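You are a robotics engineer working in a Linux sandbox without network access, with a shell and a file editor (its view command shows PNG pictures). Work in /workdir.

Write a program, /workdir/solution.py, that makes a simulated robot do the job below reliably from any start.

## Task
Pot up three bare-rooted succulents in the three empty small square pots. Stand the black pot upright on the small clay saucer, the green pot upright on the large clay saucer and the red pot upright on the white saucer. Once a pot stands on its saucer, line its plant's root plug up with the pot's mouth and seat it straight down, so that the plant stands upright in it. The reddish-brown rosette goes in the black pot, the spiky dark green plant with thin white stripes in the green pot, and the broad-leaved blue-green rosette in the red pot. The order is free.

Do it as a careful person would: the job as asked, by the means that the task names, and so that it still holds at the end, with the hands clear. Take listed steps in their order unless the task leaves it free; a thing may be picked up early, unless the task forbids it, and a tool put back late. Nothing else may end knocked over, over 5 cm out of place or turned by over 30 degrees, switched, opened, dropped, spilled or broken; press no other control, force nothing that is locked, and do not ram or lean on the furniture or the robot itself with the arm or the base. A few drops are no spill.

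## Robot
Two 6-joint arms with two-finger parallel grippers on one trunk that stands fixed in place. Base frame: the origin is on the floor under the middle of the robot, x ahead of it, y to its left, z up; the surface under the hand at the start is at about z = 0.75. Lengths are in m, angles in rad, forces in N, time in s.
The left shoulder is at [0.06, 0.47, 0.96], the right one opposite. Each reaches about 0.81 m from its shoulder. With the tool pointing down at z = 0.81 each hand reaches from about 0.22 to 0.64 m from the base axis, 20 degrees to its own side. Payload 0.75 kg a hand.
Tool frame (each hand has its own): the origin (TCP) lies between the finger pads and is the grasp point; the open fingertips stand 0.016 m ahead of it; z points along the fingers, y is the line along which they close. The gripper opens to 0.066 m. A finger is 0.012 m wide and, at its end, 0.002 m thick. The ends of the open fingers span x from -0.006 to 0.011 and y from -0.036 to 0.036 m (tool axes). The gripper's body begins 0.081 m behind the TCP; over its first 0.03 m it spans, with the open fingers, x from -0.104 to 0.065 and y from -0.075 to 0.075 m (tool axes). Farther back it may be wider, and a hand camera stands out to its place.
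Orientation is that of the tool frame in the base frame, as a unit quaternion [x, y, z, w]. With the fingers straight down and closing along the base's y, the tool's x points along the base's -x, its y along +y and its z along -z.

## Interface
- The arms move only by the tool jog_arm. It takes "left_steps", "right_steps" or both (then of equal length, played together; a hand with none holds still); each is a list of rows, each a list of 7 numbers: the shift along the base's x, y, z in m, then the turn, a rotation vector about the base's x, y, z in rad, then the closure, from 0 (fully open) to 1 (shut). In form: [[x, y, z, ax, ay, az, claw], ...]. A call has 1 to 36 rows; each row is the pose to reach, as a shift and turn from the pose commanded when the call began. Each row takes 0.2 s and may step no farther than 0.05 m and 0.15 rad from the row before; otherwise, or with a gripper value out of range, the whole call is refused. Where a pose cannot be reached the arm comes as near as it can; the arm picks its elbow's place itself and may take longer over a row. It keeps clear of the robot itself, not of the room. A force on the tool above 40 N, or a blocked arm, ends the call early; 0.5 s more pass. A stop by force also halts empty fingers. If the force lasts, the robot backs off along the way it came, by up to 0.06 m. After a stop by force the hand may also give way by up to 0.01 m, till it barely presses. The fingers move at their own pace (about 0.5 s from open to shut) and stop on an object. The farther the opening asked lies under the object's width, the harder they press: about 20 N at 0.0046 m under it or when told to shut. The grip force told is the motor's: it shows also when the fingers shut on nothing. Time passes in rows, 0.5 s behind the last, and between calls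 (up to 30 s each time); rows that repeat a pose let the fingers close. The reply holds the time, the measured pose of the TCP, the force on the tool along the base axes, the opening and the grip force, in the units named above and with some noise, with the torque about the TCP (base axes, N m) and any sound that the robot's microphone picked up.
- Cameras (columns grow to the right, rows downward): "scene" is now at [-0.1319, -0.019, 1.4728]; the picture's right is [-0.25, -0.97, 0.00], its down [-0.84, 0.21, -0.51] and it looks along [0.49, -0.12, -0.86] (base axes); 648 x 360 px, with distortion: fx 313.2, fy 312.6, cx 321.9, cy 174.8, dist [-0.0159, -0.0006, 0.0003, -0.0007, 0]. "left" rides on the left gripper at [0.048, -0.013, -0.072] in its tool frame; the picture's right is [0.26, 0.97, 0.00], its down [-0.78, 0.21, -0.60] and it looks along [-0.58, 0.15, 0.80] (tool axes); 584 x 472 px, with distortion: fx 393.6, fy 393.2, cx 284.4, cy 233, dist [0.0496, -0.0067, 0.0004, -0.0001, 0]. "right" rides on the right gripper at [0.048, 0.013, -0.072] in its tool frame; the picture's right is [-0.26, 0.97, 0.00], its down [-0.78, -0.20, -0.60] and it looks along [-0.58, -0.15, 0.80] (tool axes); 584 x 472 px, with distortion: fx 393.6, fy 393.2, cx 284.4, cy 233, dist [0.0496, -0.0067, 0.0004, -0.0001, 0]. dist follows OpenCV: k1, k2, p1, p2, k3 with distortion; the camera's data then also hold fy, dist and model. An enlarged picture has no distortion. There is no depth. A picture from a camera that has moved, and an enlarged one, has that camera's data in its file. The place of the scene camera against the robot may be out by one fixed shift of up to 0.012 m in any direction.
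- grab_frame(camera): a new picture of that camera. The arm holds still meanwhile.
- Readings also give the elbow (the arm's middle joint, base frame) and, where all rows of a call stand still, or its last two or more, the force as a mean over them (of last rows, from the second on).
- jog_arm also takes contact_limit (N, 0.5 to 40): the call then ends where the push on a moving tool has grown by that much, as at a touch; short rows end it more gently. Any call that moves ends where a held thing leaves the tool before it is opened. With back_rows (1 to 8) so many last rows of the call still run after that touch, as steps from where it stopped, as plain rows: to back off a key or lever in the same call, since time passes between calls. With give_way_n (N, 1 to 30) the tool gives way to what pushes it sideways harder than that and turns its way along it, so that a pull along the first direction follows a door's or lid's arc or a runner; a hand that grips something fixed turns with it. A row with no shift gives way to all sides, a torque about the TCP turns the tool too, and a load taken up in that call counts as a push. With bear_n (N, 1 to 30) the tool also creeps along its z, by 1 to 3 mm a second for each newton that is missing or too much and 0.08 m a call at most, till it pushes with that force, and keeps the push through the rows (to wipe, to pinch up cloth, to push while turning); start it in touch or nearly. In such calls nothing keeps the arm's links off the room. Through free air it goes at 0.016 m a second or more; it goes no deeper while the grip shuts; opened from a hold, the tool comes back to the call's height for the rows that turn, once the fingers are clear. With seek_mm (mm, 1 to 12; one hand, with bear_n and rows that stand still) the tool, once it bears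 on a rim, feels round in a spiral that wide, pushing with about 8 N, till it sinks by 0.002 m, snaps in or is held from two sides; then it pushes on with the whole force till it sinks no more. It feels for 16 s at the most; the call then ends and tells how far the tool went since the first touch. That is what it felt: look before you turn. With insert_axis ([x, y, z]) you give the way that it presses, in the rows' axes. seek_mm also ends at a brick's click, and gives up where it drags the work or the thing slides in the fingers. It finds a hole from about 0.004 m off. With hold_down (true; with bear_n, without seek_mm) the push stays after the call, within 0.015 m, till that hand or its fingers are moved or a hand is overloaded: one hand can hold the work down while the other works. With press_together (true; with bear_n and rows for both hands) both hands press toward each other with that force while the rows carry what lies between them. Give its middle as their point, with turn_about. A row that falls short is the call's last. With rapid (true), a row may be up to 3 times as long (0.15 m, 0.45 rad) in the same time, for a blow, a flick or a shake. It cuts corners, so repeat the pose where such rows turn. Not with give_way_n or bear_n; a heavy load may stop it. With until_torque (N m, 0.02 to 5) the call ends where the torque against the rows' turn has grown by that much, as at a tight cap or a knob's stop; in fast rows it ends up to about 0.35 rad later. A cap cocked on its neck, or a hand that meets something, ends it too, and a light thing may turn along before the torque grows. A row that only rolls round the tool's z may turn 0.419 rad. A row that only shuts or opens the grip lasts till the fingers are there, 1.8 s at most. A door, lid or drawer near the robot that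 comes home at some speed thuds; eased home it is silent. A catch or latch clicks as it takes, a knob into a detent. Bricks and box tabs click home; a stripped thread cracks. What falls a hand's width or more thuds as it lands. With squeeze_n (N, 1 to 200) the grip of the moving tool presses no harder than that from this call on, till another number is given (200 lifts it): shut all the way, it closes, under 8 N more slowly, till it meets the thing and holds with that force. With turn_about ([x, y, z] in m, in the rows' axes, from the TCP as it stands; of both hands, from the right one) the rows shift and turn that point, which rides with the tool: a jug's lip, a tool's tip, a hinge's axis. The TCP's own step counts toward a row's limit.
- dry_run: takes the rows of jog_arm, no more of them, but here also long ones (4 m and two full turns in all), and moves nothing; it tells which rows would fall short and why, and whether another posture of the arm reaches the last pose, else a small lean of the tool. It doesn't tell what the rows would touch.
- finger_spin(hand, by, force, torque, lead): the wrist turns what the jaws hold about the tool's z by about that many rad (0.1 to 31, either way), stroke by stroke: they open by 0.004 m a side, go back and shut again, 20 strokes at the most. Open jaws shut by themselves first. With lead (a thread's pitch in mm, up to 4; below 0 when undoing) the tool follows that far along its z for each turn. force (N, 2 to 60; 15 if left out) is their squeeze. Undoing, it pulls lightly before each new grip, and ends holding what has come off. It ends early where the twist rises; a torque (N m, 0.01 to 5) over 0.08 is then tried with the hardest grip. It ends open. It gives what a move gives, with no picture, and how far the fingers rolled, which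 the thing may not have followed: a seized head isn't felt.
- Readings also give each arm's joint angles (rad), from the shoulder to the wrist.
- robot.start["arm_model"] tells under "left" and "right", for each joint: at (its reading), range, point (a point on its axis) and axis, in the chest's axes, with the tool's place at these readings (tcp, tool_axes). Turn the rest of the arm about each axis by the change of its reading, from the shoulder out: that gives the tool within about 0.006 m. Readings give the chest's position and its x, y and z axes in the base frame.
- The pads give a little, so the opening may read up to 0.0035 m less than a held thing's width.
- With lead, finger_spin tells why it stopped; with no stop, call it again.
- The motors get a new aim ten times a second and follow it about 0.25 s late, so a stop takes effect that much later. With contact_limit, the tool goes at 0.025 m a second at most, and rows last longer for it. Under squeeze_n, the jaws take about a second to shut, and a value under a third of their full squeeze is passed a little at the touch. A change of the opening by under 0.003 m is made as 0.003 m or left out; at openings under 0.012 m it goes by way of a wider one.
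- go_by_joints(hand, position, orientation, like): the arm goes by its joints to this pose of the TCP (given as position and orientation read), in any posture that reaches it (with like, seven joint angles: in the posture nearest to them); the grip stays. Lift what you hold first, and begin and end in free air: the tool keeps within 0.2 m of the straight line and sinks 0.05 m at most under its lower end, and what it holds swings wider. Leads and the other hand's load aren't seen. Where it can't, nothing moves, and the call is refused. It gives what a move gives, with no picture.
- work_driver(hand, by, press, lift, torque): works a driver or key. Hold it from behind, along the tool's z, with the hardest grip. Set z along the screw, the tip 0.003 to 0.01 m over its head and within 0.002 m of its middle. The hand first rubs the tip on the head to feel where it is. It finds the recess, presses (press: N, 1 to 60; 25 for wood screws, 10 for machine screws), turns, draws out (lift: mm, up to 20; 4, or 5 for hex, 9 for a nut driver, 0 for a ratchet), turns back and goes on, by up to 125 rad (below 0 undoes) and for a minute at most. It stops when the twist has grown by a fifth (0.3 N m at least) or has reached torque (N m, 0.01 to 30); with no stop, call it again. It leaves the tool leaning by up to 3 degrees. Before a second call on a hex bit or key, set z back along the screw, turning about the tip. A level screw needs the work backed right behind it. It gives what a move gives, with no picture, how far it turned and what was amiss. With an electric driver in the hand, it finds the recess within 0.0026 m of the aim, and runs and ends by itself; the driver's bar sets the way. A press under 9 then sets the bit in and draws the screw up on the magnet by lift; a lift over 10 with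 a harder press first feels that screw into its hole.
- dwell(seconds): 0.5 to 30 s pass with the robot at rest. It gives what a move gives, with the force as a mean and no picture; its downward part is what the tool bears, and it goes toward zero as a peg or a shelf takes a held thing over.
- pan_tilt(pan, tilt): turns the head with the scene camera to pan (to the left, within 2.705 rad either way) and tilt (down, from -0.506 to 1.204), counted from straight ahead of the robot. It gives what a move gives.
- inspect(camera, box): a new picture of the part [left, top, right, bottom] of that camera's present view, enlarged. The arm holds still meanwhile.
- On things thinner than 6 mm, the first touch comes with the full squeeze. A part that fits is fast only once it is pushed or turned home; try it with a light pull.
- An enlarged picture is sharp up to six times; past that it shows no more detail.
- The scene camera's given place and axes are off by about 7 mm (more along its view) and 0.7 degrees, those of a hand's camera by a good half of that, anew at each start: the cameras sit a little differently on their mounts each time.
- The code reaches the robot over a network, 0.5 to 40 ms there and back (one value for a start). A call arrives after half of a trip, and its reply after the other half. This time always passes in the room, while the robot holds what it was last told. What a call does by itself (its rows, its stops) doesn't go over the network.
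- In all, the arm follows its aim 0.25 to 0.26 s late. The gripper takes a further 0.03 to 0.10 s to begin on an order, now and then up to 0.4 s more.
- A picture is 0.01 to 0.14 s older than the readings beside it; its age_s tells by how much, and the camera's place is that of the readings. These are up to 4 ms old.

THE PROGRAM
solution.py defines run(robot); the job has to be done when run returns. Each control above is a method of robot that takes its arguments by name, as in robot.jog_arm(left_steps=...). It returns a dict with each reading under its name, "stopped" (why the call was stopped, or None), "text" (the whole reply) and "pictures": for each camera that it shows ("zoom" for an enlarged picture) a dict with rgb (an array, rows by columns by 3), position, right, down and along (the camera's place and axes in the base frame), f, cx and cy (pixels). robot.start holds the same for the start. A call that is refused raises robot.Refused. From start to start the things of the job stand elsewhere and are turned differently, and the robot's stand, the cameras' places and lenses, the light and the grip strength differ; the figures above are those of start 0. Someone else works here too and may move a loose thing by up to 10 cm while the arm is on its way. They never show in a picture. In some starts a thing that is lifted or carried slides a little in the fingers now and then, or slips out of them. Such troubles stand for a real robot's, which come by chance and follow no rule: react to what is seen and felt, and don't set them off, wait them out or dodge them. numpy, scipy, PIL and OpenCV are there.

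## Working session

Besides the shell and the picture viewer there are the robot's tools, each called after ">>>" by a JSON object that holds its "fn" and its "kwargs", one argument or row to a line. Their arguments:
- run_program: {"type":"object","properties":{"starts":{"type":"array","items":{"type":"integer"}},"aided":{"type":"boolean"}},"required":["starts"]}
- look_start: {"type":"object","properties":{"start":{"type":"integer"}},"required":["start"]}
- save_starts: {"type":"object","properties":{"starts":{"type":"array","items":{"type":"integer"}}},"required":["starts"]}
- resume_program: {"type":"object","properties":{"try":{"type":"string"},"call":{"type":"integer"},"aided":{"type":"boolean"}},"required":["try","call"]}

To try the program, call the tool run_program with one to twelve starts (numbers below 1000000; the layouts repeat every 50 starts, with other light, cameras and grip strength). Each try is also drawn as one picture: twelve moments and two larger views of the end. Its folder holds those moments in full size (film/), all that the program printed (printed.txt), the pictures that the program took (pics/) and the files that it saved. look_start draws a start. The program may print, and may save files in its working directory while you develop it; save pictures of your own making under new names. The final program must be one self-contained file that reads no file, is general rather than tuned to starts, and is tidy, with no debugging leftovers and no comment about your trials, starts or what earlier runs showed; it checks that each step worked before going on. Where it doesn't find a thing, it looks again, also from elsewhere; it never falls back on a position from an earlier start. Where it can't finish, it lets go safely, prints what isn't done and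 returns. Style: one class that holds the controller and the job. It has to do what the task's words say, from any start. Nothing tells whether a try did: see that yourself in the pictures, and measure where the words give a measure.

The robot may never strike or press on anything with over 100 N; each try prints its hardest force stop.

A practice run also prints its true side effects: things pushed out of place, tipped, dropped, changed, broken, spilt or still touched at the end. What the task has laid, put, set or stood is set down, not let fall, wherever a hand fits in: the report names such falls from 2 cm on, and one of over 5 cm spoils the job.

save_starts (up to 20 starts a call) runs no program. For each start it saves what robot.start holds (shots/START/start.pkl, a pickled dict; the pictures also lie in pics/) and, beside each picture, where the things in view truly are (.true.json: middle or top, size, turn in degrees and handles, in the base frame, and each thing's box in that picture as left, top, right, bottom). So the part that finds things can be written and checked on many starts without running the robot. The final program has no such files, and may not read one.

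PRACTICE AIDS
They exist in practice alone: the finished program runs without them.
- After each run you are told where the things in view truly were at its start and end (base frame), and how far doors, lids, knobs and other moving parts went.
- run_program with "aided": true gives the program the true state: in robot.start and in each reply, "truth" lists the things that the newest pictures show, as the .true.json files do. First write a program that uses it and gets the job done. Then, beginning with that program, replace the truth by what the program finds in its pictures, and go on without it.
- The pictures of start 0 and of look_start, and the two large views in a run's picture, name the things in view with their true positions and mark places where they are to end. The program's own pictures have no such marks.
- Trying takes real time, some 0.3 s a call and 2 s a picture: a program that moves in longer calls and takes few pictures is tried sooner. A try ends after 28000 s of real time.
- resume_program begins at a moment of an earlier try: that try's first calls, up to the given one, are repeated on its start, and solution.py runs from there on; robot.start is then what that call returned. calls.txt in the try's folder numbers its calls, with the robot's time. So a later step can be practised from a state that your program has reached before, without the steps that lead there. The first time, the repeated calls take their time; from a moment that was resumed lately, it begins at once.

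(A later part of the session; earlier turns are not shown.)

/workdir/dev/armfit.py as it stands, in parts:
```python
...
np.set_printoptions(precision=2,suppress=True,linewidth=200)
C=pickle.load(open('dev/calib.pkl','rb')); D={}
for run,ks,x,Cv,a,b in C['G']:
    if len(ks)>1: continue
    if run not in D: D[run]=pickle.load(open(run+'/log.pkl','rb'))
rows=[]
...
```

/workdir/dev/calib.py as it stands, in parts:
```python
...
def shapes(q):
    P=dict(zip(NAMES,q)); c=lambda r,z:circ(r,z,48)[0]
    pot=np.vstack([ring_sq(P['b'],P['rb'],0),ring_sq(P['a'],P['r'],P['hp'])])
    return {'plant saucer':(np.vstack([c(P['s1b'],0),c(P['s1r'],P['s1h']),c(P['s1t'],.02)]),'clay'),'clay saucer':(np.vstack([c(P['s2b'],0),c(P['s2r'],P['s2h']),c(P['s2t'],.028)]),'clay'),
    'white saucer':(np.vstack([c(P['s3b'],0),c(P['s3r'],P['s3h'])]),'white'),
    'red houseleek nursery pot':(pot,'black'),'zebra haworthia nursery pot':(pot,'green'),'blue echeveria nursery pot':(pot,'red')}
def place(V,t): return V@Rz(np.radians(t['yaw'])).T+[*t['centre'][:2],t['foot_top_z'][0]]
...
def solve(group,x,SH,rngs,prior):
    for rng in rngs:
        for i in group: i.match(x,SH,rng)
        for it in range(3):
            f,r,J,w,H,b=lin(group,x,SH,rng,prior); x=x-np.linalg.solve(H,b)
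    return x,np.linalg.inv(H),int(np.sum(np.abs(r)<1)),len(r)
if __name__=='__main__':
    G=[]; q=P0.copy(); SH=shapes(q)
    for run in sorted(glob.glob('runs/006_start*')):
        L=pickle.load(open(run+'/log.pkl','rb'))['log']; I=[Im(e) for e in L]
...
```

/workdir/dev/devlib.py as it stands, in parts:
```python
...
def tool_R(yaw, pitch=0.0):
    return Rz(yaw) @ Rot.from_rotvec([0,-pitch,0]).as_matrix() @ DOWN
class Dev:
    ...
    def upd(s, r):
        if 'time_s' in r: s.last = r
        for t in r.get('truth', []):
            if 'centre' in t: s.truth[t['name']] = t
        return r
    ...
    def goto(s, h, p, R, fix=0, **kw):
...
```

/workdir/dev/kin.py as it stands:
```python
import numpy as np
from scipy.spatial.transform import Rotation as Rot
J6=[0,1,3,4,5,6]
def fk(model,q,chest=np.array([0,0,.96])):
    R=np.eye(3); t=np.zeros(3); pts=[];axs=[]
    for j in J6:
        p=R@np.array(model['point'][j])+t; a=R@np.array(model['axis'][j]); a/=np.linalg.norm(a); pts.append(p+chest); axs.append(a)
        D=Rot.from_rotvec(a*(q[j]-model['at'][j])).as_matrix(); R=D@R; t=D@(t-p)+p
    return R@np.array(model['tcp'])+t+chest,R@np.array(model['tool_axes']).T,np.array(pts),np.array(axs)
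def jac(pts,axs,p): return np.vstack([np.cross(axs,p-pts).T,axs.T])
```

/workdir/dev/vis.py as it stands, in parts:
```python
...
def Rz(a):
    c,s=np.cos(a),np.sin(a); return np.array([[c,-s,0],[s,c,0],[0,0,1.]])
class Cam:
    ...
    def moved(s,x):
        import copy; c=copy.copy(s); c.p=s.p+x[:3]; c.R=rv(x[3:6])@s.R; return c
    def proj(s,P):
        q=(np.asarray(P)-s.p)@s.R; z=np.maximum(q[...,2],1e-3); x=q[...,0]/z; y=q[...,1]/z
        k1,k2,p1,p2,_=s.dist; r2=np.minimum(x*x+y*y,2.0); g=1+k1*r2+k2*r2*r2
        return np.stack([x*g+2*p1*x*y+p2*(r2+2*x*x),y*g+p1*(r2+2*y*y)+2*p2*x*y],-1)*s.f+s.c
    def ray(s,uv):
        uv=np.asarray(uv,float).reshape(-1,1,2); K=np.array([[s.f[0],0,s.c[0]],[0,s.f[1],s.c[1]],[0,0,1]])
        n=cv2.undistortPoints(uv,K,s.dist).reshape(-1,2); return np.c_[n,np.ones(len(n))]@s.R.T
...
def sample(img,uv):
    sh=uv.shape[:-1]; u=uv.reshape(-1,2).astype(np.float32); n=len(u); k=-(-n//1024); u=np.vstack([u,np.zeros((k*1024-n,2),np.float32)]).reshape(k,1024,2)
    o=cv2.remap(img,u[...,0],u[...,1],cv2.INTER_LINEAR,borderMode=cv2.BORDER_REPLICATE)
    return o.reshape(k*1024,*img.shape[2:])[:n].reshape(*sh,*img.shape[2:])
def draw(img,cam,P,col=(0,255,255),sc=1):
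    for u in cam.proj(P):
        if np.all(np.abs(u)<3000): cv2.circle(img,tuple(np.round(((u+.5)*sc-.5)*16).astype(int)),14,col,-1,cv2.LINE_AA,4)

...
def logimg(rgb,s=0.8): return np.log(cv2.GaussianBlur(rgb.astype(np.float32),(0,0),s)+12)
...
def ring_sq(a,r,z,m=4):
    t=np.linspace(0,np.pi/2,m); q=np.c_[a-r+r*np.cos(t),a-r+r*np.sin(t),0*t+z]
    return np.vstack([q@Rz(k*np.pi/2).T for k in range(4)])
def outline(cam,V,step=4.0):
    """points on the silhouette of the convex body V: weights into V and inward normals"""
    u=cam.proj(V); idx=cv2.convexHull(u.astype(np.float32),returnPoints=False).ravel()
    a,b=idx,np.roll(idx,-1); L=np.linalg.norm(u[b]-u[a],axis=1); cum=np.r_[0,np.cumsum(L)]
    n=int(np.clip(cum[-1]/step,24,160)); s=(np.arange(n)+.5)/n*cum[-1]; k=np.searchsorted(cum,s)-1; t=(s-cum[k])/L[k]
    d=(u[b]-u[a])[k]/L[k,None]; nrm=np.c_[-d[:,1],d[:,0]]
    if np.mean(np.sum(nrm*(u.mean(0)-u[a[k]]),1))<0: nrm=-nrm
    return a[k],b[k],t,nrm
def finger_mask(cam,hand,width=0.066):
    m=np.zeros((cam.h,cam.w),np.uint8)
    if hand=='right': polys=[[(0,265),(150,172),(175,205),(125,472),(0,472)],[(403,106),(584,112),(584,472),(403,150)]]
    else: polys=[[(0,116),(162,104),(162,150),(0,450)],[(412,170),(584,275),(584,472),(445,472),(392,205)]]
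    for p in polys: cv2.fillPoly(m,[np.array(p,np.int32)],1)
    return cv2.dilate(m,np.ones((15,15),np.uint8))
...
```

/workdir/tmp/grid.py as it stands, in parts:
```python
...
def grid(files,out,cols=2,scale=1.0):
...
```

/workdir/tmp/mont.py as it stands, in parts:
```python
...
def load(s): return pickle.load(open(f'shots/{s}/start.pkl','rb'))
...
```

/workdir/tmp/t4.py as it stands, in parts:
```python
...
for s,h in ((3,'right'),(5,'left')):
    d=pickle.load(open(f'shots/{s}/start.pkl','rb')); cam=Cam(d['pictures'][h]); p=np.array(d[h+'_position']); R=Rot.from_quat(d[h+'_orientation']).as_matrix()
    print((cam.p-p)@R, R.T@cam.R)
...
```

View /workdir/tmp/g.png

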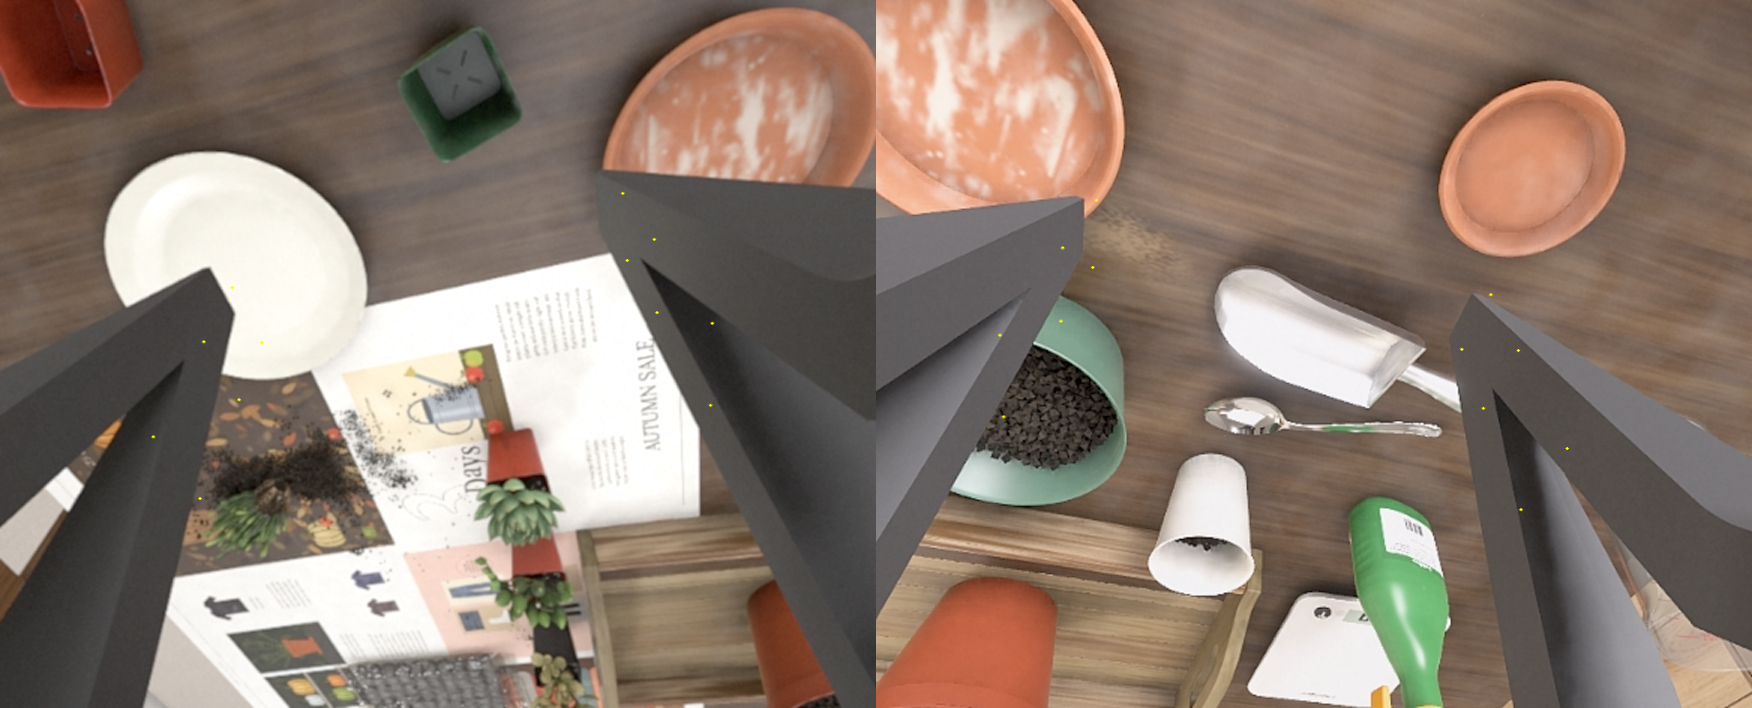

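```bash
cd /workdir; cat > dev/fing.py <<'E'
import sys,glob; sys.path[:0]=['dev','tmp']
from vis import *; from grid import grid
np.set_printoptions(precision=2,suppress=True,linewidth=200)
NOM={'right':(np.array([.048,.0127,-.0724]),np.array([[-.2560,-.7765,-.576],[.9667,-.2047,-.153],[0.,-.596,.803]])),
     'left':(np.array([.048,-.0127,-.0724]),np.array([[.2560,-.7765,-.576],[.9667,.2047,.153],[0.,-.596,.803]]))}
def fingerV(q,sg,w):
    xa,t0,xb,xo,tb,zt,xc=q; zb=-.02
    V=np.array([[xa,0,zt],[-xa,0,zt],[xa,t0,zt],[-xa,t0,zt],[xb,0,zb],[-xc,0,zb],[xo,tb,zb],[-xo,tb,zb]]); V[:,1]=sg*(V[:,1]+w/2); return V
def pts(c,q,w):
    out=[]
    for sg in (-1,1):
        V=fingerV(q,sg,w); a,b,t,n=outline(c,V,3.); ok=(a<4)|(b<4); out.append((sg,a[ok],b[ok],t[ok,None],n[ok]))
    return out
def P3(q,w,m): V=fingerV(q,m[0],w); return V[m[1]]*(1-m[3])+V[m[2]]*m[3]
def ev(lgs,u,n): return np.mean([np.minimum(np.linalg.norm(sample(l,u+n)-sample(l,u-n),axis=-1),.5) for l in lgs],0)
if __name__=='__main__':
    G=[]; q0=np.array([.006,.002,.012,.012,.02,.016,.012]); q=q0.copy()
    for run in sorted(glob.glob('runs/006_start*')):
        L=pickle.load(open(run+'/log.pkl','rb'))['log']
        for h in ('left','right'):
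            E=[e for e in L if e['cam']==h]; rel=[]
            for e in E:
                cam=Cam(e['pic']); p=np.array(e['read'][h+'_position']); R=Rot.from_quat(e['read'][h+'_orientation']).as_matrix(); rel.append(np.r_[(cam.p-p)@R*1e3,np.degrees(Rot.from_matrix(R.T@cam.R@NOM[h][1].T).as_rotvec())])
            if len(G)<6: print(run,h,np.mean(rel,0),np.std(rel,0))
            cam.p=NOM[h][0]; cam.R=Rot.from_matrix(NOM[h][1]).as_matrix(); G.append(dict(run=run,h=h,cam=cam,lgs=[logimg(e['pic']['rgb']) for e in E],x=np.zeros(6)))
    w=.066; W=np.diag(1/np.repeat([.003,.005],3)**2)
    for outer,rng in enumerate((10,8,6,5,4,3,3,2,2,2,2,2)):
        Hs=np.diag(1/np.array([.002,.002,.01,.01,.01,.0001,.01])**2); bs=Hs@(q-q0); tot=[]
        for g in G:
            if outer in(0,3):
                best=[]; g['x'][:]=0
                for dz in np.arange(-9,10,1.5)*1e-3:
                    c=g['cam'].moved(np.r_[g['cam'].R[:,2]*dz,0,0,0]); M=pts(c,q,w); P=np.vstack([P3(q,w,m) for m in M])[::3]; n=np.vstack([m[4] for m in M])[::3]
                    sh=np.stack(np.meshgrid(*[np.arange(-10,10.1,.7)*1e-3]*2),-1).reshape(-1,2)@c.R[:,:2].T
                    s=ev(g['lgs'][:3],c.proj(P[None]-sh[:,None]),3*n).mean(1); best.append((s.max(),*(sh[s.argmax()]+c.p-g['cam'].p)))
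                g['x'][:3]=max(best)[1:]
            c=g['cam'].moved(g['x']); M=pts(c,q,w); n=np.vstack([m[4] for m in M]); u=c.proj(np.vstack([P3(q,w,m) for m in M])); s=np.arange(-rng,rng+.01,.25)
            e=ev(g['lgs'],u[:,None]+s[None,:,None]*n[:,None],n[:,None]); e=e*np.exp(-.5*(s/rng)**2); k=e**8; d=(k*s).sum(1)/k.sum(1); U=u+d[:,None]*n; ok=(u>3).all(1)&(u[:,0]<580)&(u[:,1]<468)
            f=lambda x,q:np.sum((g['cam'].moved(x).proj(np.vstack([P3(q,w,m) for m in M]))-U)*n,1)
            for it in range(3):
                r=f(g['x'],q); J=np.column_stack([(f(g['x']+1e-5*e,q)-r)/1e-5 for e in np.eye(6)]); ww=ok*.2/(1+(r/(rng/2))**2)**2; H=J.T@(J*ww[:,None])+W; bb=J.T@(ww*r)+W@g['x']
                if it<2: g['x']=g['x']-np.linalg.solve(H,bb)
            K=np.column_stack([(f(g['x'],q+1e-5*e)-r)/1e-5 for e in np.eye(len(q))]); B=J.T@(K*ww[:,None]); Hs+=K.T@(K*ww[:,None])-B.T@np.linalg.solve(H,B); bs+=K.T@(ww*r)-B.T@np.linalg.solve(H,bb); tot.append(np.mean(np.abs(r[ok])<.7))
        q=q-np.linalg.solve(Hs,bs)
    print(q*1e3,np.array(tot))
    X=np.array([g['x'] for g in G])*[1e3,1e3,1e3,57,57,57]; print(X.mean(0),X.std(0))
    ims=[]
    for g in G[:4]:
        c=g['cam'].moved(g['x']); im=np.ascontiguousarray(c.rgb[...,::-1]); draw(im,c,np.vstack([P3(q,w,m) for m in pts(c,q,w)])[::2]); ims.append(im)
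    grid(ims,'tmp/g.png',2,1); pickle.dump({(g['run'],g['h']):g['x'] for g in G},open('dev/mount.pkl','wb'))
    for g in G[:8]: print(g['run'],g['h'],g['x']*[1e3,1e3,1e3,57,57,57])
E
time python3 dev/fing.py
```

```text
runs/006_start0 left [ 47.23 -12.34 -71.14  -0.    -0.11  -0.03] [0.34 0.9  0.22 0.07 0.06 0.05]
runs/006_start0 right [ 47.89  12.56 -72.5    0.01  -0.14  -0.  ] [0.21 0.13 0.11 0.03 0.06 0.03]
runs/006_start1 left [ 47.5  -12.06 -71.31   0.04  -0.01   0.  ] [0.49 0.55 0.24 0.06 0.02 0.03]
runs/006_start1 right [ 47.84  12.7  -72.33   0.01   0.03   0.04] [0.2  0.2  0.13 0.05 0.03 0.02]
runs/006_start10 left [ 49.02 -11.13 -70.68   0.12  -0.09   0.01] [0.73 0.28 0.14 0.04 0.05 0.02]
runs/006_start10 right [ 47.82  13.22 -72.42   0.04  -0.03   0.04] [0.16 0.28 0.14 0.04 0.05 0.04]
[ 5.02  1.32 12.   12.58 15.74 16.03 12.35] [0.9  0.91 0.85 0.91 0.91 0.93 0.87 0.9  0.84 0.94 0.89 0.89 0.84 0.92 0.91 0.92 0.91 0.88 0.71 0.95 0.92 0.9  0.9  0.85]
[-3.04  0.12 -1.05 -0.01 -0.05 -0.01] [3.02 1.98 4.28 0.22 0.09 0.14]
runs/006_start0 left [-3.65  0.54 -3.16  0.14 -0.24  0.02]
runs/006_start0 right [-3.18  0.49 -3.46 -0.15 -0.18  0.06]
runs/006_start1 left [-0.3   0.1  -4.21  0.08  0.08 -0.03]
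runs/006_start1 right [-5.99  1.72  2.78 -0.24 -0.16  0.01]
runs/006_start10 left [-6.35 -0.5   3.07  0.24 -0.09 -0.02]
runs/006_start10 right [-8.7  -0.13  5.91 -0.19  0.03 -0.01]
runs/006_start11 left [ 0.38 -1.15 -3.22  0.1   0.06  0.03]
runs/006_start11 right [ 0.22  1.35 -2.34 -0.19 -0.02  0.11]
real	0m16.361s
user	0m14.932s
sys	0m1.628s
```

View /workdir/tmp/g.png

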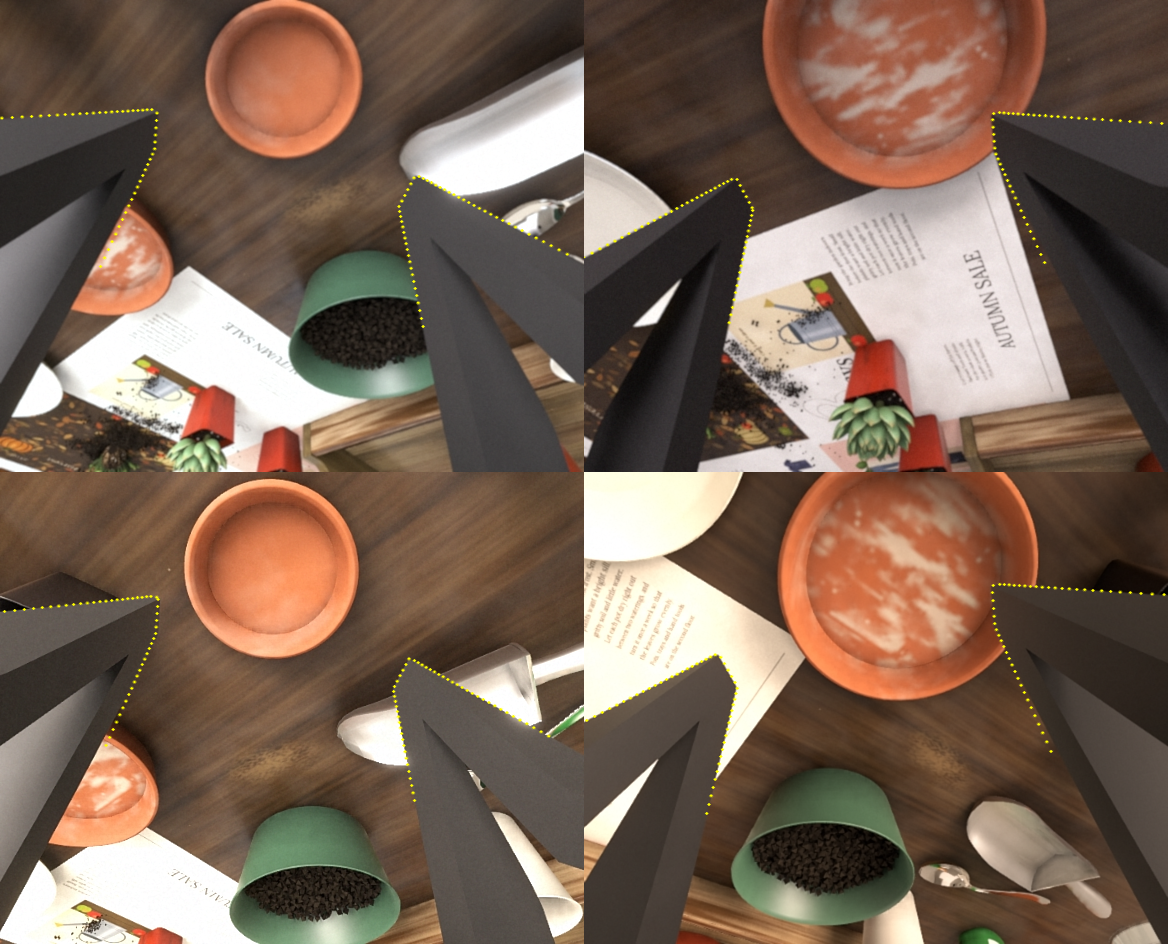

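```bash
cd /workdir; cat > dev/views.py <<'E'
import sys,glob; sys.path[:0]=['dev','tmp']
from vis import *; from truthfit import finger_mask; from grid import grid
PL=['red houseleek','zebra haworthia','blue echeveria']
def crop(cam,c,half=.066,N=220):
    """virtual pinhole camera looking at c, upright"""
    d=c-cam.p; dist=np.linalg.norm(d); z=d/dist; x=np.cross(z,[0,0,1.]); x/=np.linalg.norm(x); y=np.cross(z,x); f=N/2/(half/dist)
    v=Cam(dict(rgb=np.zeros((N,N,3),np.uint8),position=cam.p,right=x,down=y,along=z,f=f,cx=N/2-.5,cy=N/2-.5))
    g=np.stack(np.meshgrid(np.arange(N),np.arange(N)),-1).reshape(-1,2); u=cam.proj(cam.p+v.ray(g)).reshape(N,N,2).astype(np.float32)
    return v,u
if __name__=='__main__':
    C=pickle.load(open('dev/calib.pkl','rb')); out={n:[] for n in PL}; cur=None
    for run,ks,x,Cv,a,b in C['G']:
        if run!=cur: L=pickle.load(open(run+'/log.pkl','rb'))['log']; cur=run
        for k in ks:
            e=L[k]; cam=Cam(e['pic']).moved(x)
            for n in PL:
                if e['cam']=='scene' and e['tag']!=n: continue
                t=e['truth'][n]; o=np.array([*t['centre'][:2],.75]); c=o+[0,0,.048]; u=cam.proj(c)
                if not(40<u[0]<cam.w-40 and 30<u[1]<cam.h-40) or (e['cam']!='scene' and np.linalg.norm(c-cam.p)>.3): continue
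                Jc=np.c_[np.eye(3),-np.cross(np.eye(3),c-cam.p).T*-1]; Jc=np.c_[np.eye(3),np.cross(np.eye(3),c-cam.p).T]; sd=np.sqrt(np.trace(Jc@Cv@Jc.T))
                if sd>.003: continue
                m=finger_mask(cam,e['cam']) if e['cam']!='scene' else np.zeros((cam.h,cam.w),np.uint8)
                v,uv=crop(cam,c); v.rgb=cv2.remap(cam.rgb,uv[...,0],uv[...,1],cv2.INTER_CUBIC); v.ok=cv2.remap(1-m,uv[...,0],uv[...,1],cv2.INTER_NEAREST)
                if v.ok[50:170,50:170].mean()<.93: continue
                R=Rz(np.radians(t['yaw'])); v.p=(v.p-o)@R; v.R=R.T@v.R; v.src=(run,k,e['cam']); v.sd=sd
                v.others=[((np.array(s['centre'])-o)@R,m_) for m_,s in e['truth'].items() if m_!=n]
                v.az=np.degrees(np.arctan2(v.p[1],v.p[0])); v.el=np.degrees(np.arcsin(-v.R[2,2])); out[n].append(v)
    pickle.dump(out,open('dev/views.pkl','wb'))
    for i,n in enumerate(PL):
        V=sorted(out[n],key=lambda v:v.az); ims=[]; print(n,len(V))
        for v in V:
            im=(255*(v.rgb[...,::-1]/255.)**.7).astype(np.uint8).copy(); cv2.putText(im,f'{v.az:.0f} {v.el:.0f}',(2,12),0,.4,(0,255,255)); ims.append(im)
        grid(ims[:35],f'tmp/p{i}.png',7,1)
E
python3 dev/views.py
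```

```text
red houseleek 17
zebra haworthia 36
blue echeveria 35
```

View /workdir/tmp/p2.png

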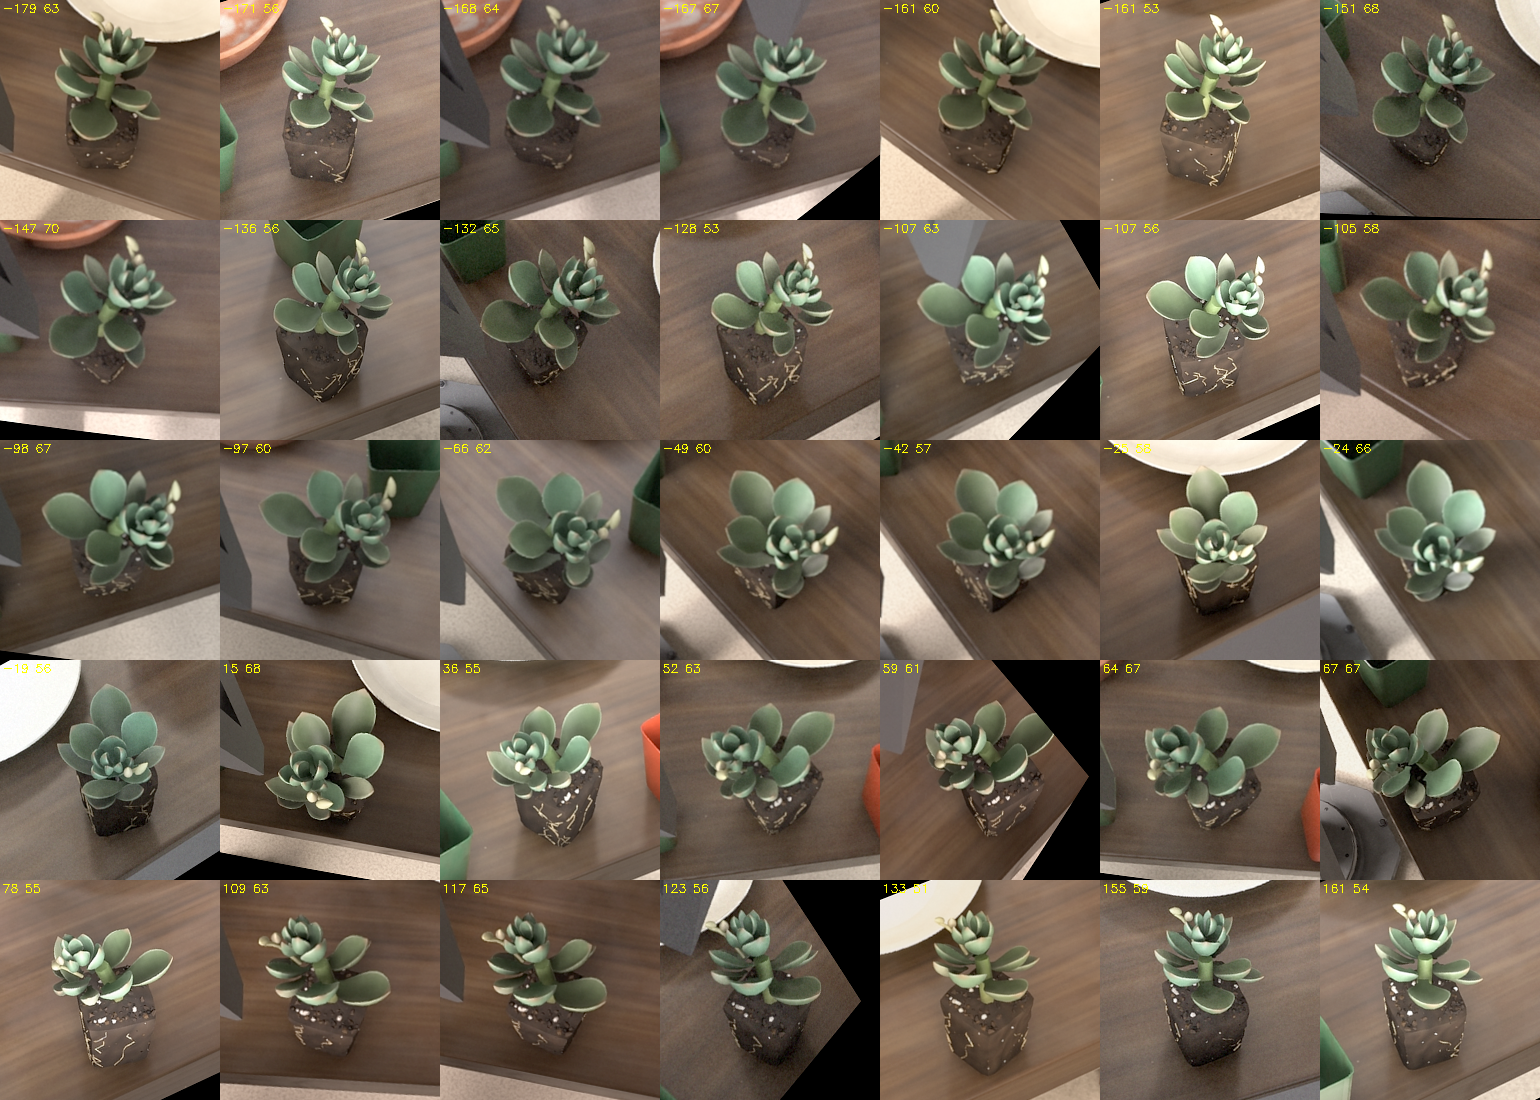

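```bash
cd /workdir; cat > dev/plugfit.py <<'E'
import sys; sys.path[:0]=['dev','tmp']
from views import *
from scipy.optimize import minimize
np.set_printoptions(precision=2,suppress=True,linewidth=200)
VW=pickle.load(open('dev/views.pkl','rb'))
def plugV(q): return np.vstack([ring_sq(q[3],q[5],0),ring_sq(q[2],q[5],q[4])])+[q[0],q[1],0]
ims=[]
for n in PL:
    V=VW[n]
    for v in V:
        g=cv2.morphologyEx(cv2.GaussianBlur(v.rgb,(0,0),.8),cv2.MORPH_OPEN,np.ones((5,5),np.uint8)); v.phi=logimg(g,.8)@np.array(TINT['plug'],np.float32)
        lg=logimg(v.rgb,1); v.fol=cv2.dilate((((lg[...,1]-lg[...,0])>-.02) if n!=PL[0] else (lg[...,0]-lg[...,2])>.65).astype(np.uint8),np.ones((5,5),np.uint8))
    def sc(q):
        q=q*1e-3; W=plugV(q); s=0
        for v in V:
            a,b,t,nr=outline(v,W,2.); P=W[a]*(1-t[:,None])+W[b]*t[:,None]; u=v.proj(P); g=np.clip(sample(v.phi,u+1.5*nr)-sample(v.phi,u-1.5*nr),-.1,.3)
            s+=np.mean(g*(1-sample(v.fol.astype(np.float32),u)))
        return -s/len(V)
    best=None
    for ox in (-3,0,3):
        r=minimize(sc,[ox,0,22,17,48,4],method='Nelder-Mead',options=dict(initial_simplex=np.array([ox,0,22,17,48,4])+np.vstack([np.zeros(6),np.eye(6)*2]),maxfev=350))
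        if best is None or r.fun<best.fun: best=r
    print(n,best.x,best.fun); W=plugV(best.x*1e-3)
    for v in [v for v in V if v.src[2]=='scene'][:5]:
        im=cv2.resize((255*(v.rgb[...,::-1]/255.)**.7).astype(np.uint8),None,fx=1.4,fy=1.4,interpolation=cv2.INTER_CUBIC); draw(im,v,W,sc=1.4); ims.append(im)
grid(ims,'tmp/g.png',5,1)
E
time python3 dev/plugfit.py
```

```text
red houseleek [-1.48  1.49 21.95 18.9  45.76  8.05] -0.11103906482458115
zebra haworthia [-1.96  0.63 21.94 18.9  45.12  8.54] -0.07674599438905716
blue echeveria [-2.43  4.3  21.85 19.15 45.6   8.05] -0.0840323194861412
real	0m42.944s
user	0m42.934s
sys	0m0.184s
```

View /workdir/tmp/g.png

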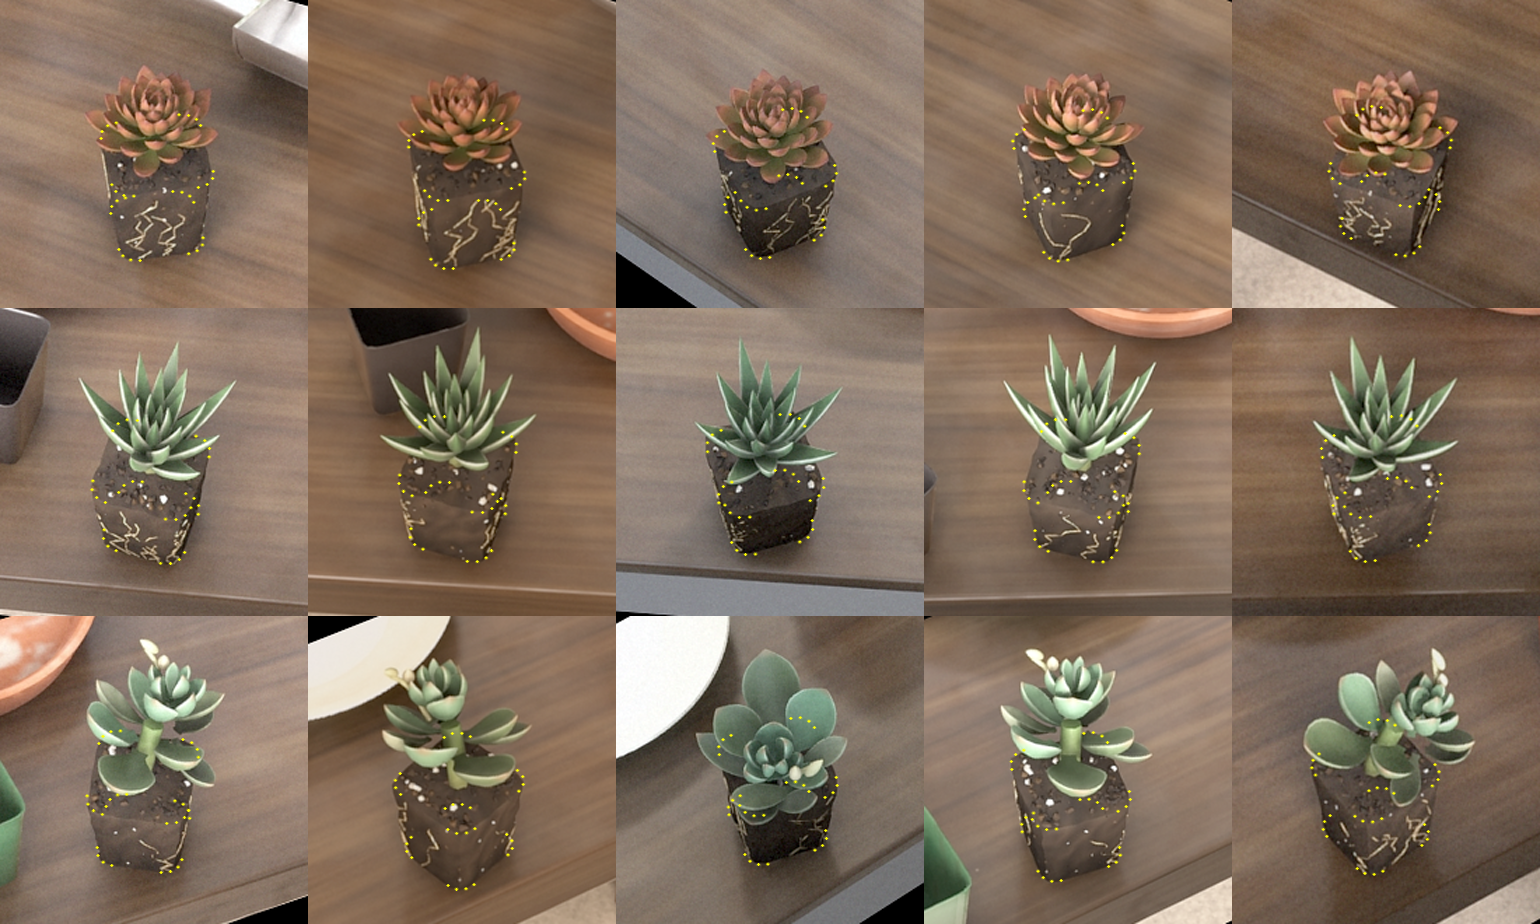

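```bash
cd /workdir; cat > dev/e3.py <<'E'
def run(robot):
    d = Dev(robot); out = []
    rng = np.random.default_rng(1)
    for h, sg in (('right', 1), ('left', -1)):
        def rec(tag): out.append((h, tag, d.cmd[h], {k: v for k, v in d.last.items() if k not in ('pictures','truth','text')}))
        for c in ([0.32, -0.35*sg, 0.93], [0.47, -0.05*sg, 0.93]):
            d.goto(h, c, tool_R(0.4*sg)); rec('big')
            d.upd(robot.dwell(seconds=1)); rec('dwell')
            d.upd(robot.dwell(seconds=4)); rec('dwell')
            for i in range(14):
                s = rng.choice([0.003, 0.008, 0.02])
                d.goto(h, d.cmd[h][0]*.6 + .4*np.array(c) + rng.normal(0, s, 3)*[1,1,1.5], Rot.from_rotvec(rng.normal(0, s*2, 3)).as_matrix() @ tool_R(0.4*sg), hold=1); rec('small')
        d.goto(h, [0.33, -0.44*sg, 1.03], tool_R(0.1*sg))
    pickle.dump((robot.start, out), open('lag.pkl', 'wb'))
E
cat dev/devlib.py dev/e3.py | sed 's/^        print(h, .goto.*/        pass/' > solution.py
```

```text
(no output)
```

>>> {"fn": "run_program", "kwargs": {
  "starts": [0,5]
}}

```text
start 0: the program ran to its end; ended at 90 s after 70 calls; force stops 0; side effects: none; picture: runs/007_start0/film.png
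truly, at the start (base frame, m): red houseleek nursery pot middle [0.351, 0.126, 0.779], turned -12.0 degrees; pot saucer top [0.467, 0.118, 0.758], turned -85.0 degrees; zebra haworthia nursery pot middle [0.324, -0.072, 0.779], turned -172.0 degrees; clay saucer top [0.458, -0.107, 0.758], turned 88.0 degrees; blue echeveria nursery pot middle [0.322, -0.431, 0.779], turned -140.0 degrees; saucer top [0.482, -0.385, 0.754], turned 101.0 degrees; red houseleek middle [0.468, 0.272, 0.793], turned -145.0 degrees; pot spare top [0.351, 0.126, 0.753], turned -12.0 degrees; zebra haworthia middle [0.306, 0.045, 0.803], turned -12.0 degrees; pot spare top [0.324, -0.072, 0.753], turned -172.0 degrees; blue echeveria middle [0.309, -0.158, 0.797], turned -30.0 degrees; pot red top [0.322, -0.431, 0.753], turned -140.0 degrees; plant saucer middle [0.467, 0.118, 0.76], turned -85.0 degrees; white saucer middle [0.482, -0.385, 0.761], turned 101.0 degrees; clay saucer middle [0.458, -0.107, 0.764], turned 88.0 degrees; metal scoop middle [0.595, 0.25, 0.771], turned 82.0 degrees
truly, at the end (base frame, m): red houseleek nursery pot middle [0.351, 0.126, 0.779], turned -12.0 degrees; pot saucer top [0.467, 0.118, 0.758], turned -85.0 degrees; zebra haworthia nursery pot middle [0.324, -0.072, 0.779], turned -172.0 degrees; clay saucer top [0.458, -0.107, 0.758], turned 88.0 degrees; blue echeveria nursery pot middle [0.322, -0.431, 0.779], turned -140.0 degrees; saucer top [0.482, -0.385, 0.754], turned 101.0 degrees; red houseleek middle [0.468, 0.272, 0.793], turned -145.0 degrees; pot spare top [0.351, 0.126, 0.753], turned -12.0 degrees; zebra haworthia middle [0.306, 0.045, 0.803], turned -12.0 degrees; pot spare top [0.324, -0.072, 0.753], turned -172.0 degrees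; blue echeveria middle [0.309, -0.158, 0.797], turned -30.0 degrees; pot red top [0.322, -0.431, 0.753], turned -140.0 degrees; white saucer middle [0.482, -0.385, 0.761], turned 101.0 degrees; watering jug middle [0.635, 0.535, 0.822], turned 110.0 degrees; metal scoop middle [0.595, 0.25, 0.771], turned 82.0 degrees; clay saucer middle [0.458, -0.107, 0.764], turned 88.0 degrees

start 5: the program ran to its end; ended at 90 s after 70 calls; force stops 3, the hardest at 40 N; side effects: none; picture: runs/007_start5/film.png
truly, at the start (base frame, m): red houseleek nursery pot middle [0.248, 0.324, 0.779], turned 62.0 degrees; pot saucer top [0.401, 0.34, 0.758], turned 113.0 degrees; zebra haworthia nursery pot middle [0.273, -0.031, 0.779], turned 88.0 degrees; clay saucer top [0.45, 0.05, 0.758], turned -12.0 degrees; blue echeveria nursery pot middle [0.342, -0.373, 0.779], turned -7.0 degrees; saucer top [0.444, -0.19, 0.754], turned -14.0 degrees; red houseleek middle [0.265, 0.421, 0.793], turned 163.0 degrees; pot spare top [0.248, 0.324, 0.753], turned 62.0 degrees; zebra haworthia middle [0.294, 0.106, 0.803], turned -62.0 degrees; pot spare top [0.273, -0.031, 0.753], turned 88.0 degrees; blue echeveria middle [0.272, -0.14, 0.797], turned 6.0 degrees; pot red top [0.342, -0.373, 0.753], turned -7.0 degrees; clay saucer middle [0.45, 0.05, 0.764], turned -12.0 degrees; plant saucer middle [0.401, 0.34, 0.76], turned 113.0 degrees; metal scoop middle [0.545, 0.3, 0.771], turned 82.0 degrees; white saucer middle [0.444, -0.19, 0.761], turned -14.0 degrees
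truly, at the end (base frame, m): red houseleek nursery pot middle [0.248, 0.324, 0.779], turned 62.0 degrees; pot saucer top [0.401, 0.34, 0.758], turned 113.0 degrees; zebra haworthia nursery pot middle [0.273, -0.031, 0.779], turned 88.0 degrees; clay saucer top [0.45, 0.05, 0.758], turned -12.0 degrees; blue echeveria nursery pot middle [0.342, -0.373, 0.779], turned -7.0 degrees; saucer top [0.444, -0.19, 0.754], turned -14.0 degrees; red houseleek middle [0.265, 0.421, 0.793], turned 163.0 degrees; pot spare top [0.248, 0.324, 0.753], turned 62.0 degrees; zebra haworthia middle [0.294, 0.106, 0.803], turned -62.0 degrees; pot spare top [0.273, -0.031, 0.753], turned 88.0 degrees; blue echeveria middle [0.272, -0.14, 0.797], turned 6.0 degrees; pot red top [0.342, -0.373, 0.753], turned -7.0 degrees; plant saucer middle [0.401, 0.34, 0.76], turned 113.0 degrees; watering jug middle [0.585, 0.585, 0.822], turned 110.0 degrees; metal scoop middle [0.545, 0.3, 0.771], turned 82.0 degrees; white saucer middle [0.444, -0.19, 0.761], turned -14.0 degrees
STOP stopped in row 2 (right hand): the force on the tool passed its limit at 40 N (the readings are from after the stop); the commanded pose is now the measured one
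STOP stopped in row 2 (right hand): the force on the tool passed its limit at 40 N (the readings are from after the stop); the commanded pose is now the measured one
STOP stopped in row 2 (left hand): the force on the tool passed its limit at 40 N (the readings are from after the stop); the commanded pose is now the measured one
```

```bash
cd /workdir; cat > tmp/t5.py <<'E'
import sys,glob,pickle; sys.path[:0]=['dev','tmp']
from kin import *
np.set_printoptions(precision=1,suppress=True,linewidth=200)
def ik(m,q,p,R):
    q=np.array(q,float)
    for i in range(6):
        p0,R0,pts,axs=fk(m,q); q[J6]+=np.linalg.solve(jac(pts,axs,p0),np.r_[p-p0,Rot.from_matrix(R@R0.T).as_rotvec()])
    return q[J6]
for f in sorted(glob.glob('runs/007*/lag.pkl')):
    st,out=pickle.load(open(f,'rb')); prev=None; print(f)
    for h,tag,(p,R),r in out[:34 if 'start0' in f else 10]:
        m=st['arm_model'][h]; q=r[h+'_joint angles']; qc=ik(m,q,p,R); qr=ik(m,q,np.array(r[h+'_position']),Rot.from_quat(r[h+'_orientation']).as_matrix())
        p0,R0,pts,axs=fk(m,q); tau=jac(pts,axs,p0).T@np.r_[r[h+'_wrist_force'],r[h+'_wrist_torque']]
        qq=np.array(q)[J6]
        print(h[0],tag[:3],'dq',(qq-prev)*1e3 if prev is not None else '','lag',(qc-qr)*1e3,'tau',np.round(tau,2).tolist()); prev=qq
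E
python3 tmp/t5.py
```

```text
runs/007_start0/lag.pkl
r big dq  lag [ 11.3  -1.3   4.   -5.2 -13.9   2.1] tau [-0.2, 0.01, -4.24, -0.24, -2.48, -0.03]
r dwe dq [ 2. -3.  8.  0. -5. -2.] lag [10.   1.5 -3.6 -7.3 -8.8  5.7] tau [-0.19, -0.23, -4.14, -0.16, -2.15, -0.03]
r dwe dq [ 0. -2.  4.  2. -2.  0.] lag [ 9.3  2.8 -5.3 -7.3 -8.3  7. ] tau [0.15, 0.46, -2.35, 0.02, -1.51, -0.02]
r sma dq [ -7.  25.   5.  16. -56.  -9.] lag [ 4.1 27.4 -4.9 -5.8 -7.   3.8] tau [0.6, -1.92, -1.93, 0.32, 0.31, 0.02]
r sma dq [  4.   1. -23.  -7.  37.   9.] lag [ 11.2  22.8 -16.1 -11.7   0.2  16.9] tau [-0.26, 0.63, 3.63, -0.08, 1.55, 0.02]
r sma dq [ 31. -10.  14. -18.  -6.  33.] lag [ 8.3  0.5 -5.3 -8.3 -2.9 10.7] tau [-0.38, 0.15, -3.99, -0.15, -2.26, 0.03]
r sma dq [ -19. -128.   -1.   -7.   34.   46.] lag [ 5.  -7.8 -5.2 -8.6 -3.9 13.9] tau [0.36, 1.78, 1.03, 0.17, -0.87, -0.01]
r sma dq [-11.  49. -30.  23.  54. -84.] lag [  5.   22.8 -10.9  -4.6   0.2   3.3] tau [0.44, 1.0, 4.49, 0.15, 1.88, 0.0]
r sma dq [ 11.  58. -54. -23.  -2.  10.] lag [  6.1  17.9  -6.4 -12.2  -9.   12.8] tau [-0.39, 1.04, 4.4, -0.13, 2.5, -0.0]
r sma dq [ 0. -2. 45.  0. -7.  0.] lag [  2.3 -10.5  13.7  -7.  -16.6   8.3] tau [-0.17, -0.04, -3.86, -0.06, -2.27, 0.02]
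r sma dq [-28.  -9.   6.  30.   0. -24.] lag [ -0.4 -12.   11.   -4.1 -12.3   0.8] tau [0.4, -0.19, -4.32, 0.24, -2.56, 0.0]
r sma dq [ 28.   2.  48.   3. -75.  31.] lag [  8.6  14.9   4.2  -8.8 -10.4  14.7] tau [-0.43, -0.8, -1.88, -0.4, -0.26, -0.06]
r sma dq [ 56. -17.   2. -78.  14.  63.] lag [ 7.1 -7.1  6.2 -7.7 -2.4 11.5] tau [-0.42, 0.08, -4.26, -0.34, -3.24, 0.02]
r sma dq [-37.  47.   4.  73. -35. -56.] lag [ 2.  28.7 -3.7 -4.7 -9.1  5.6] tau [0.61, -0.94, -0.76, 0.32, 0.5, -0.0]
r sma dq [ 2. -2.  0. -7.  5. 11.] lag [ 4.4 -2.2  1.1 -6.7 -8.9  5. ] tau [-0.33, 0.25, -3.12, -0.1, -2.3, 0.01]
r sma dq [ 40.  -7.   0. -42.  16.  33.] lag [ 4.2 -3.6 -9.7 -7.1 -2.9 10.4] tau [-0.42, 2.21, 1.71, -0.16, -0.71, 0.02]
r sma dq [-117.    5.  -37.   65.   19. -164.] lag [  5.1  21.2 -10.7 -10.3  -0.3  10.2] tau [0.21, 0.54, 3.55, -0.01, 1.65, -0.01]
r big dq [  417.  1173. -1880.   -33.   695.   468.] lag [   3.3  161.1 -314.9   -1.1  166.6    3.8] tau [-0.23, 0.41, 1.47, 0.01, 2.19, -0.07]
r dwe dq [ 0.  7. -5.  0.  5.  1.] lag [   2.  -429.8  860.3    0.6 -426.     2.6] tau [-0.19, 0.07, 1.27, 0.01, 2.15, -0.07]
r dwe dq [ 2.  2. -3.  0.  2.  0.] lag [  1.4 -59.9 122.2   0.6 -57.8   2.2] tau [0.26, -0.6, 0.54, 0.16, 1.47, -0.04]
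r sma dq [  0.   9. -20.  -5.  14.   2.] lag [    9.9  2532.7 -5147.5   -48.5  2641.4   -72.6] tau [-0.87, -1.27, -0.87, -0.19, -0.46, -0.04]
r sma dq [   3. -140.  395.   33. -239.   -2.] lag [  11.9   53.5 -224.2  -20.8  145.2    7.4] tau [-0.72, -2.69, -7.1, -0.27, -6.73, 0.0]
r sma dq [ -3. -14.  35.   0. -35.   0.] lag [   5.1   84.2 -272.1  -23.1  178.4    9.8] tau [-0.04, -2.77, -7.3, 0.12, -6.69, -0.01]
r sma dq [  -4.   -5. -102.   -4.   80.    2.] lag [   5.2  144.7 -319.5  -24.9  201.3   11.8] tau [0.48, 3.86, 6.85, 0.19, 6.05, -0.04]
r sma dq [ 28.   2. -55. -52.  45.  11.] lag [   9.7  117.3 -261.6  -20.7  168.4   -0.6] tau [-0.87, 4.21, 6.56, -0.16, 5.78, -0.06]
r sma dq [-52.  71. -63.  40. -12. -30.] lag [   5.5  336.  -705.2  -16.2  387.8    1.2] tau [-0.01, 2.96, 5.4, -0.08, 5.52, 0.03]
r sma dq [ -4.   5. -39. -17.  30.  -3.] lag [   6.1 -129.7  251.9  -24.8 -100.4    6.6] tau [0.62, 2.93, 4.99, 0.32, 5.14, -0.02]
r sma dq [ 7. 13. 51. 26. -7.  1.] lag [     11.4   69987.5 -139535.2    1385.4   69563.4    1417.6] tau [-0.47, 2.8, 4.24, -0.31, 3.88, -0.03]
r sma dq [-15.  -4.  75.  12. -67.  23.] lag [   5.3  133.5 -379.9  -14.   221.9   13.9] tau [0.17, -3.41, -7.16, 0.03, -6.99, -0.02]
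r sma dq [  1.  -3.  23. -26. -24. -61.] lag [  12.3  178.6 -459.2  -22.   271.3    2.9] tau [-0.24, -3.13, -6.52, 0.02, -6.17, 0.07]
r sma dq [  0. -42.  61.  15. -23.  23.] lag [  10.9   82.9 -274.4  -22.3  176.5   14.2] tau [-0.34, -2.57, -6.97, -0.18, -6.72, -0.05]
r sma dq [   2.   35. -208.   56.  100.   31.] lag [ 12.3  11.1 -61.9 -19.5  64.7  15.3] tau [0.28, 3.43, 5.33, -0.1, 5.28, -0.05]
r sma dq [ 44. -23. 119. -97. -75. -19.] lag [  10.8   69.6 -240.2  -25.5  159.7   -3.2] tau [-0.12, -3.16, -6.8, 0.05, -6.71, 0.04]
r sma dq [-23. -37.  54.  57.  24.   3.] lag [   4.7  127.9 -360.2  -17.7  222.    13. ] tau [0.18, -2.8, -6.83, 0.06, -6.73, -0.01]
runs/007_start5/lag.pkl
r big dq  lag [ 11.1   0.1  12.4 -16.8 -25.5  19. ] tau [-0.13, -0.26, -4.99, -0.02, -2.72, 0.01]
r dwe dq [-2. -2.  5.  0. -3. -7.] lag [ 13.9   2.4   7.  -16.8 -22.5  25.8] tau [-0.04, -0.11, -4.7, 0.07, -2.59, 0.06]
r dwe dq [-2. -2.  3.  0. -2.  0.] lag [ 14.4   4.1   4.4 -16.8 -21.6  24.4] tau [0.19, 0.01, -3.46, 0.18, -1.97, 0.06]
r sma dq [ -9.  23.   0.  18. -51. -10.] lag [ 12.1  29.3   9.5 -15.5 -25.9  24.2] tau [0.46, -1.8, -2.25, 0.24, -0.04, -0.02]
r sma dq [ 4.  0. -8. -7. 27. 17.] lag [ 20.7  25.1 -14.6 -23.6  -5.5  29.8] tau [-0.32, 1.49, 5.33, -0.22, 2.18, -0.0]
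r sma dq [ 33.   0.   1. -16.   0.  28.] lag [ 16.4  -5.3  10.5 -23.6 -17.6  30. ] tau [-0.35, -0.2, -4.61, -0.14, -3.24, -0.02]
r sma dq [ -16. -138.    2.   -9.   34.   58.] lag [  8.6  -4.6   4.9 -18.  -17.   19.2] tau [0.04, 1.31, -0.77, 0.11, -1.75, 0.03]
r sma dq [-17.  47. -22.  27.  55. -95.] lag [ 13.8  29.1  -7.9 -18.9 -12.6  21.6] tau [0.28, 1.47, 5.58, 0.06, 2.24, 0.04]
r sma dq [  7.  54. -46. -27.  -6.   9.] lag [ 19.3  24.8 -10.3 -23.3 -19.9  30.2] tau [-0.21, 1.23, 5.66, -0.0, 3.39, 0.04]
r sma dq [  2.   2.  40.   2. -12.   2.] lag [ 13.5  -3.   11.7 -19.  -17.4  24.3] tau [0.19, -0.4, -4.24, 0.03, -2.08, -0.01]
```

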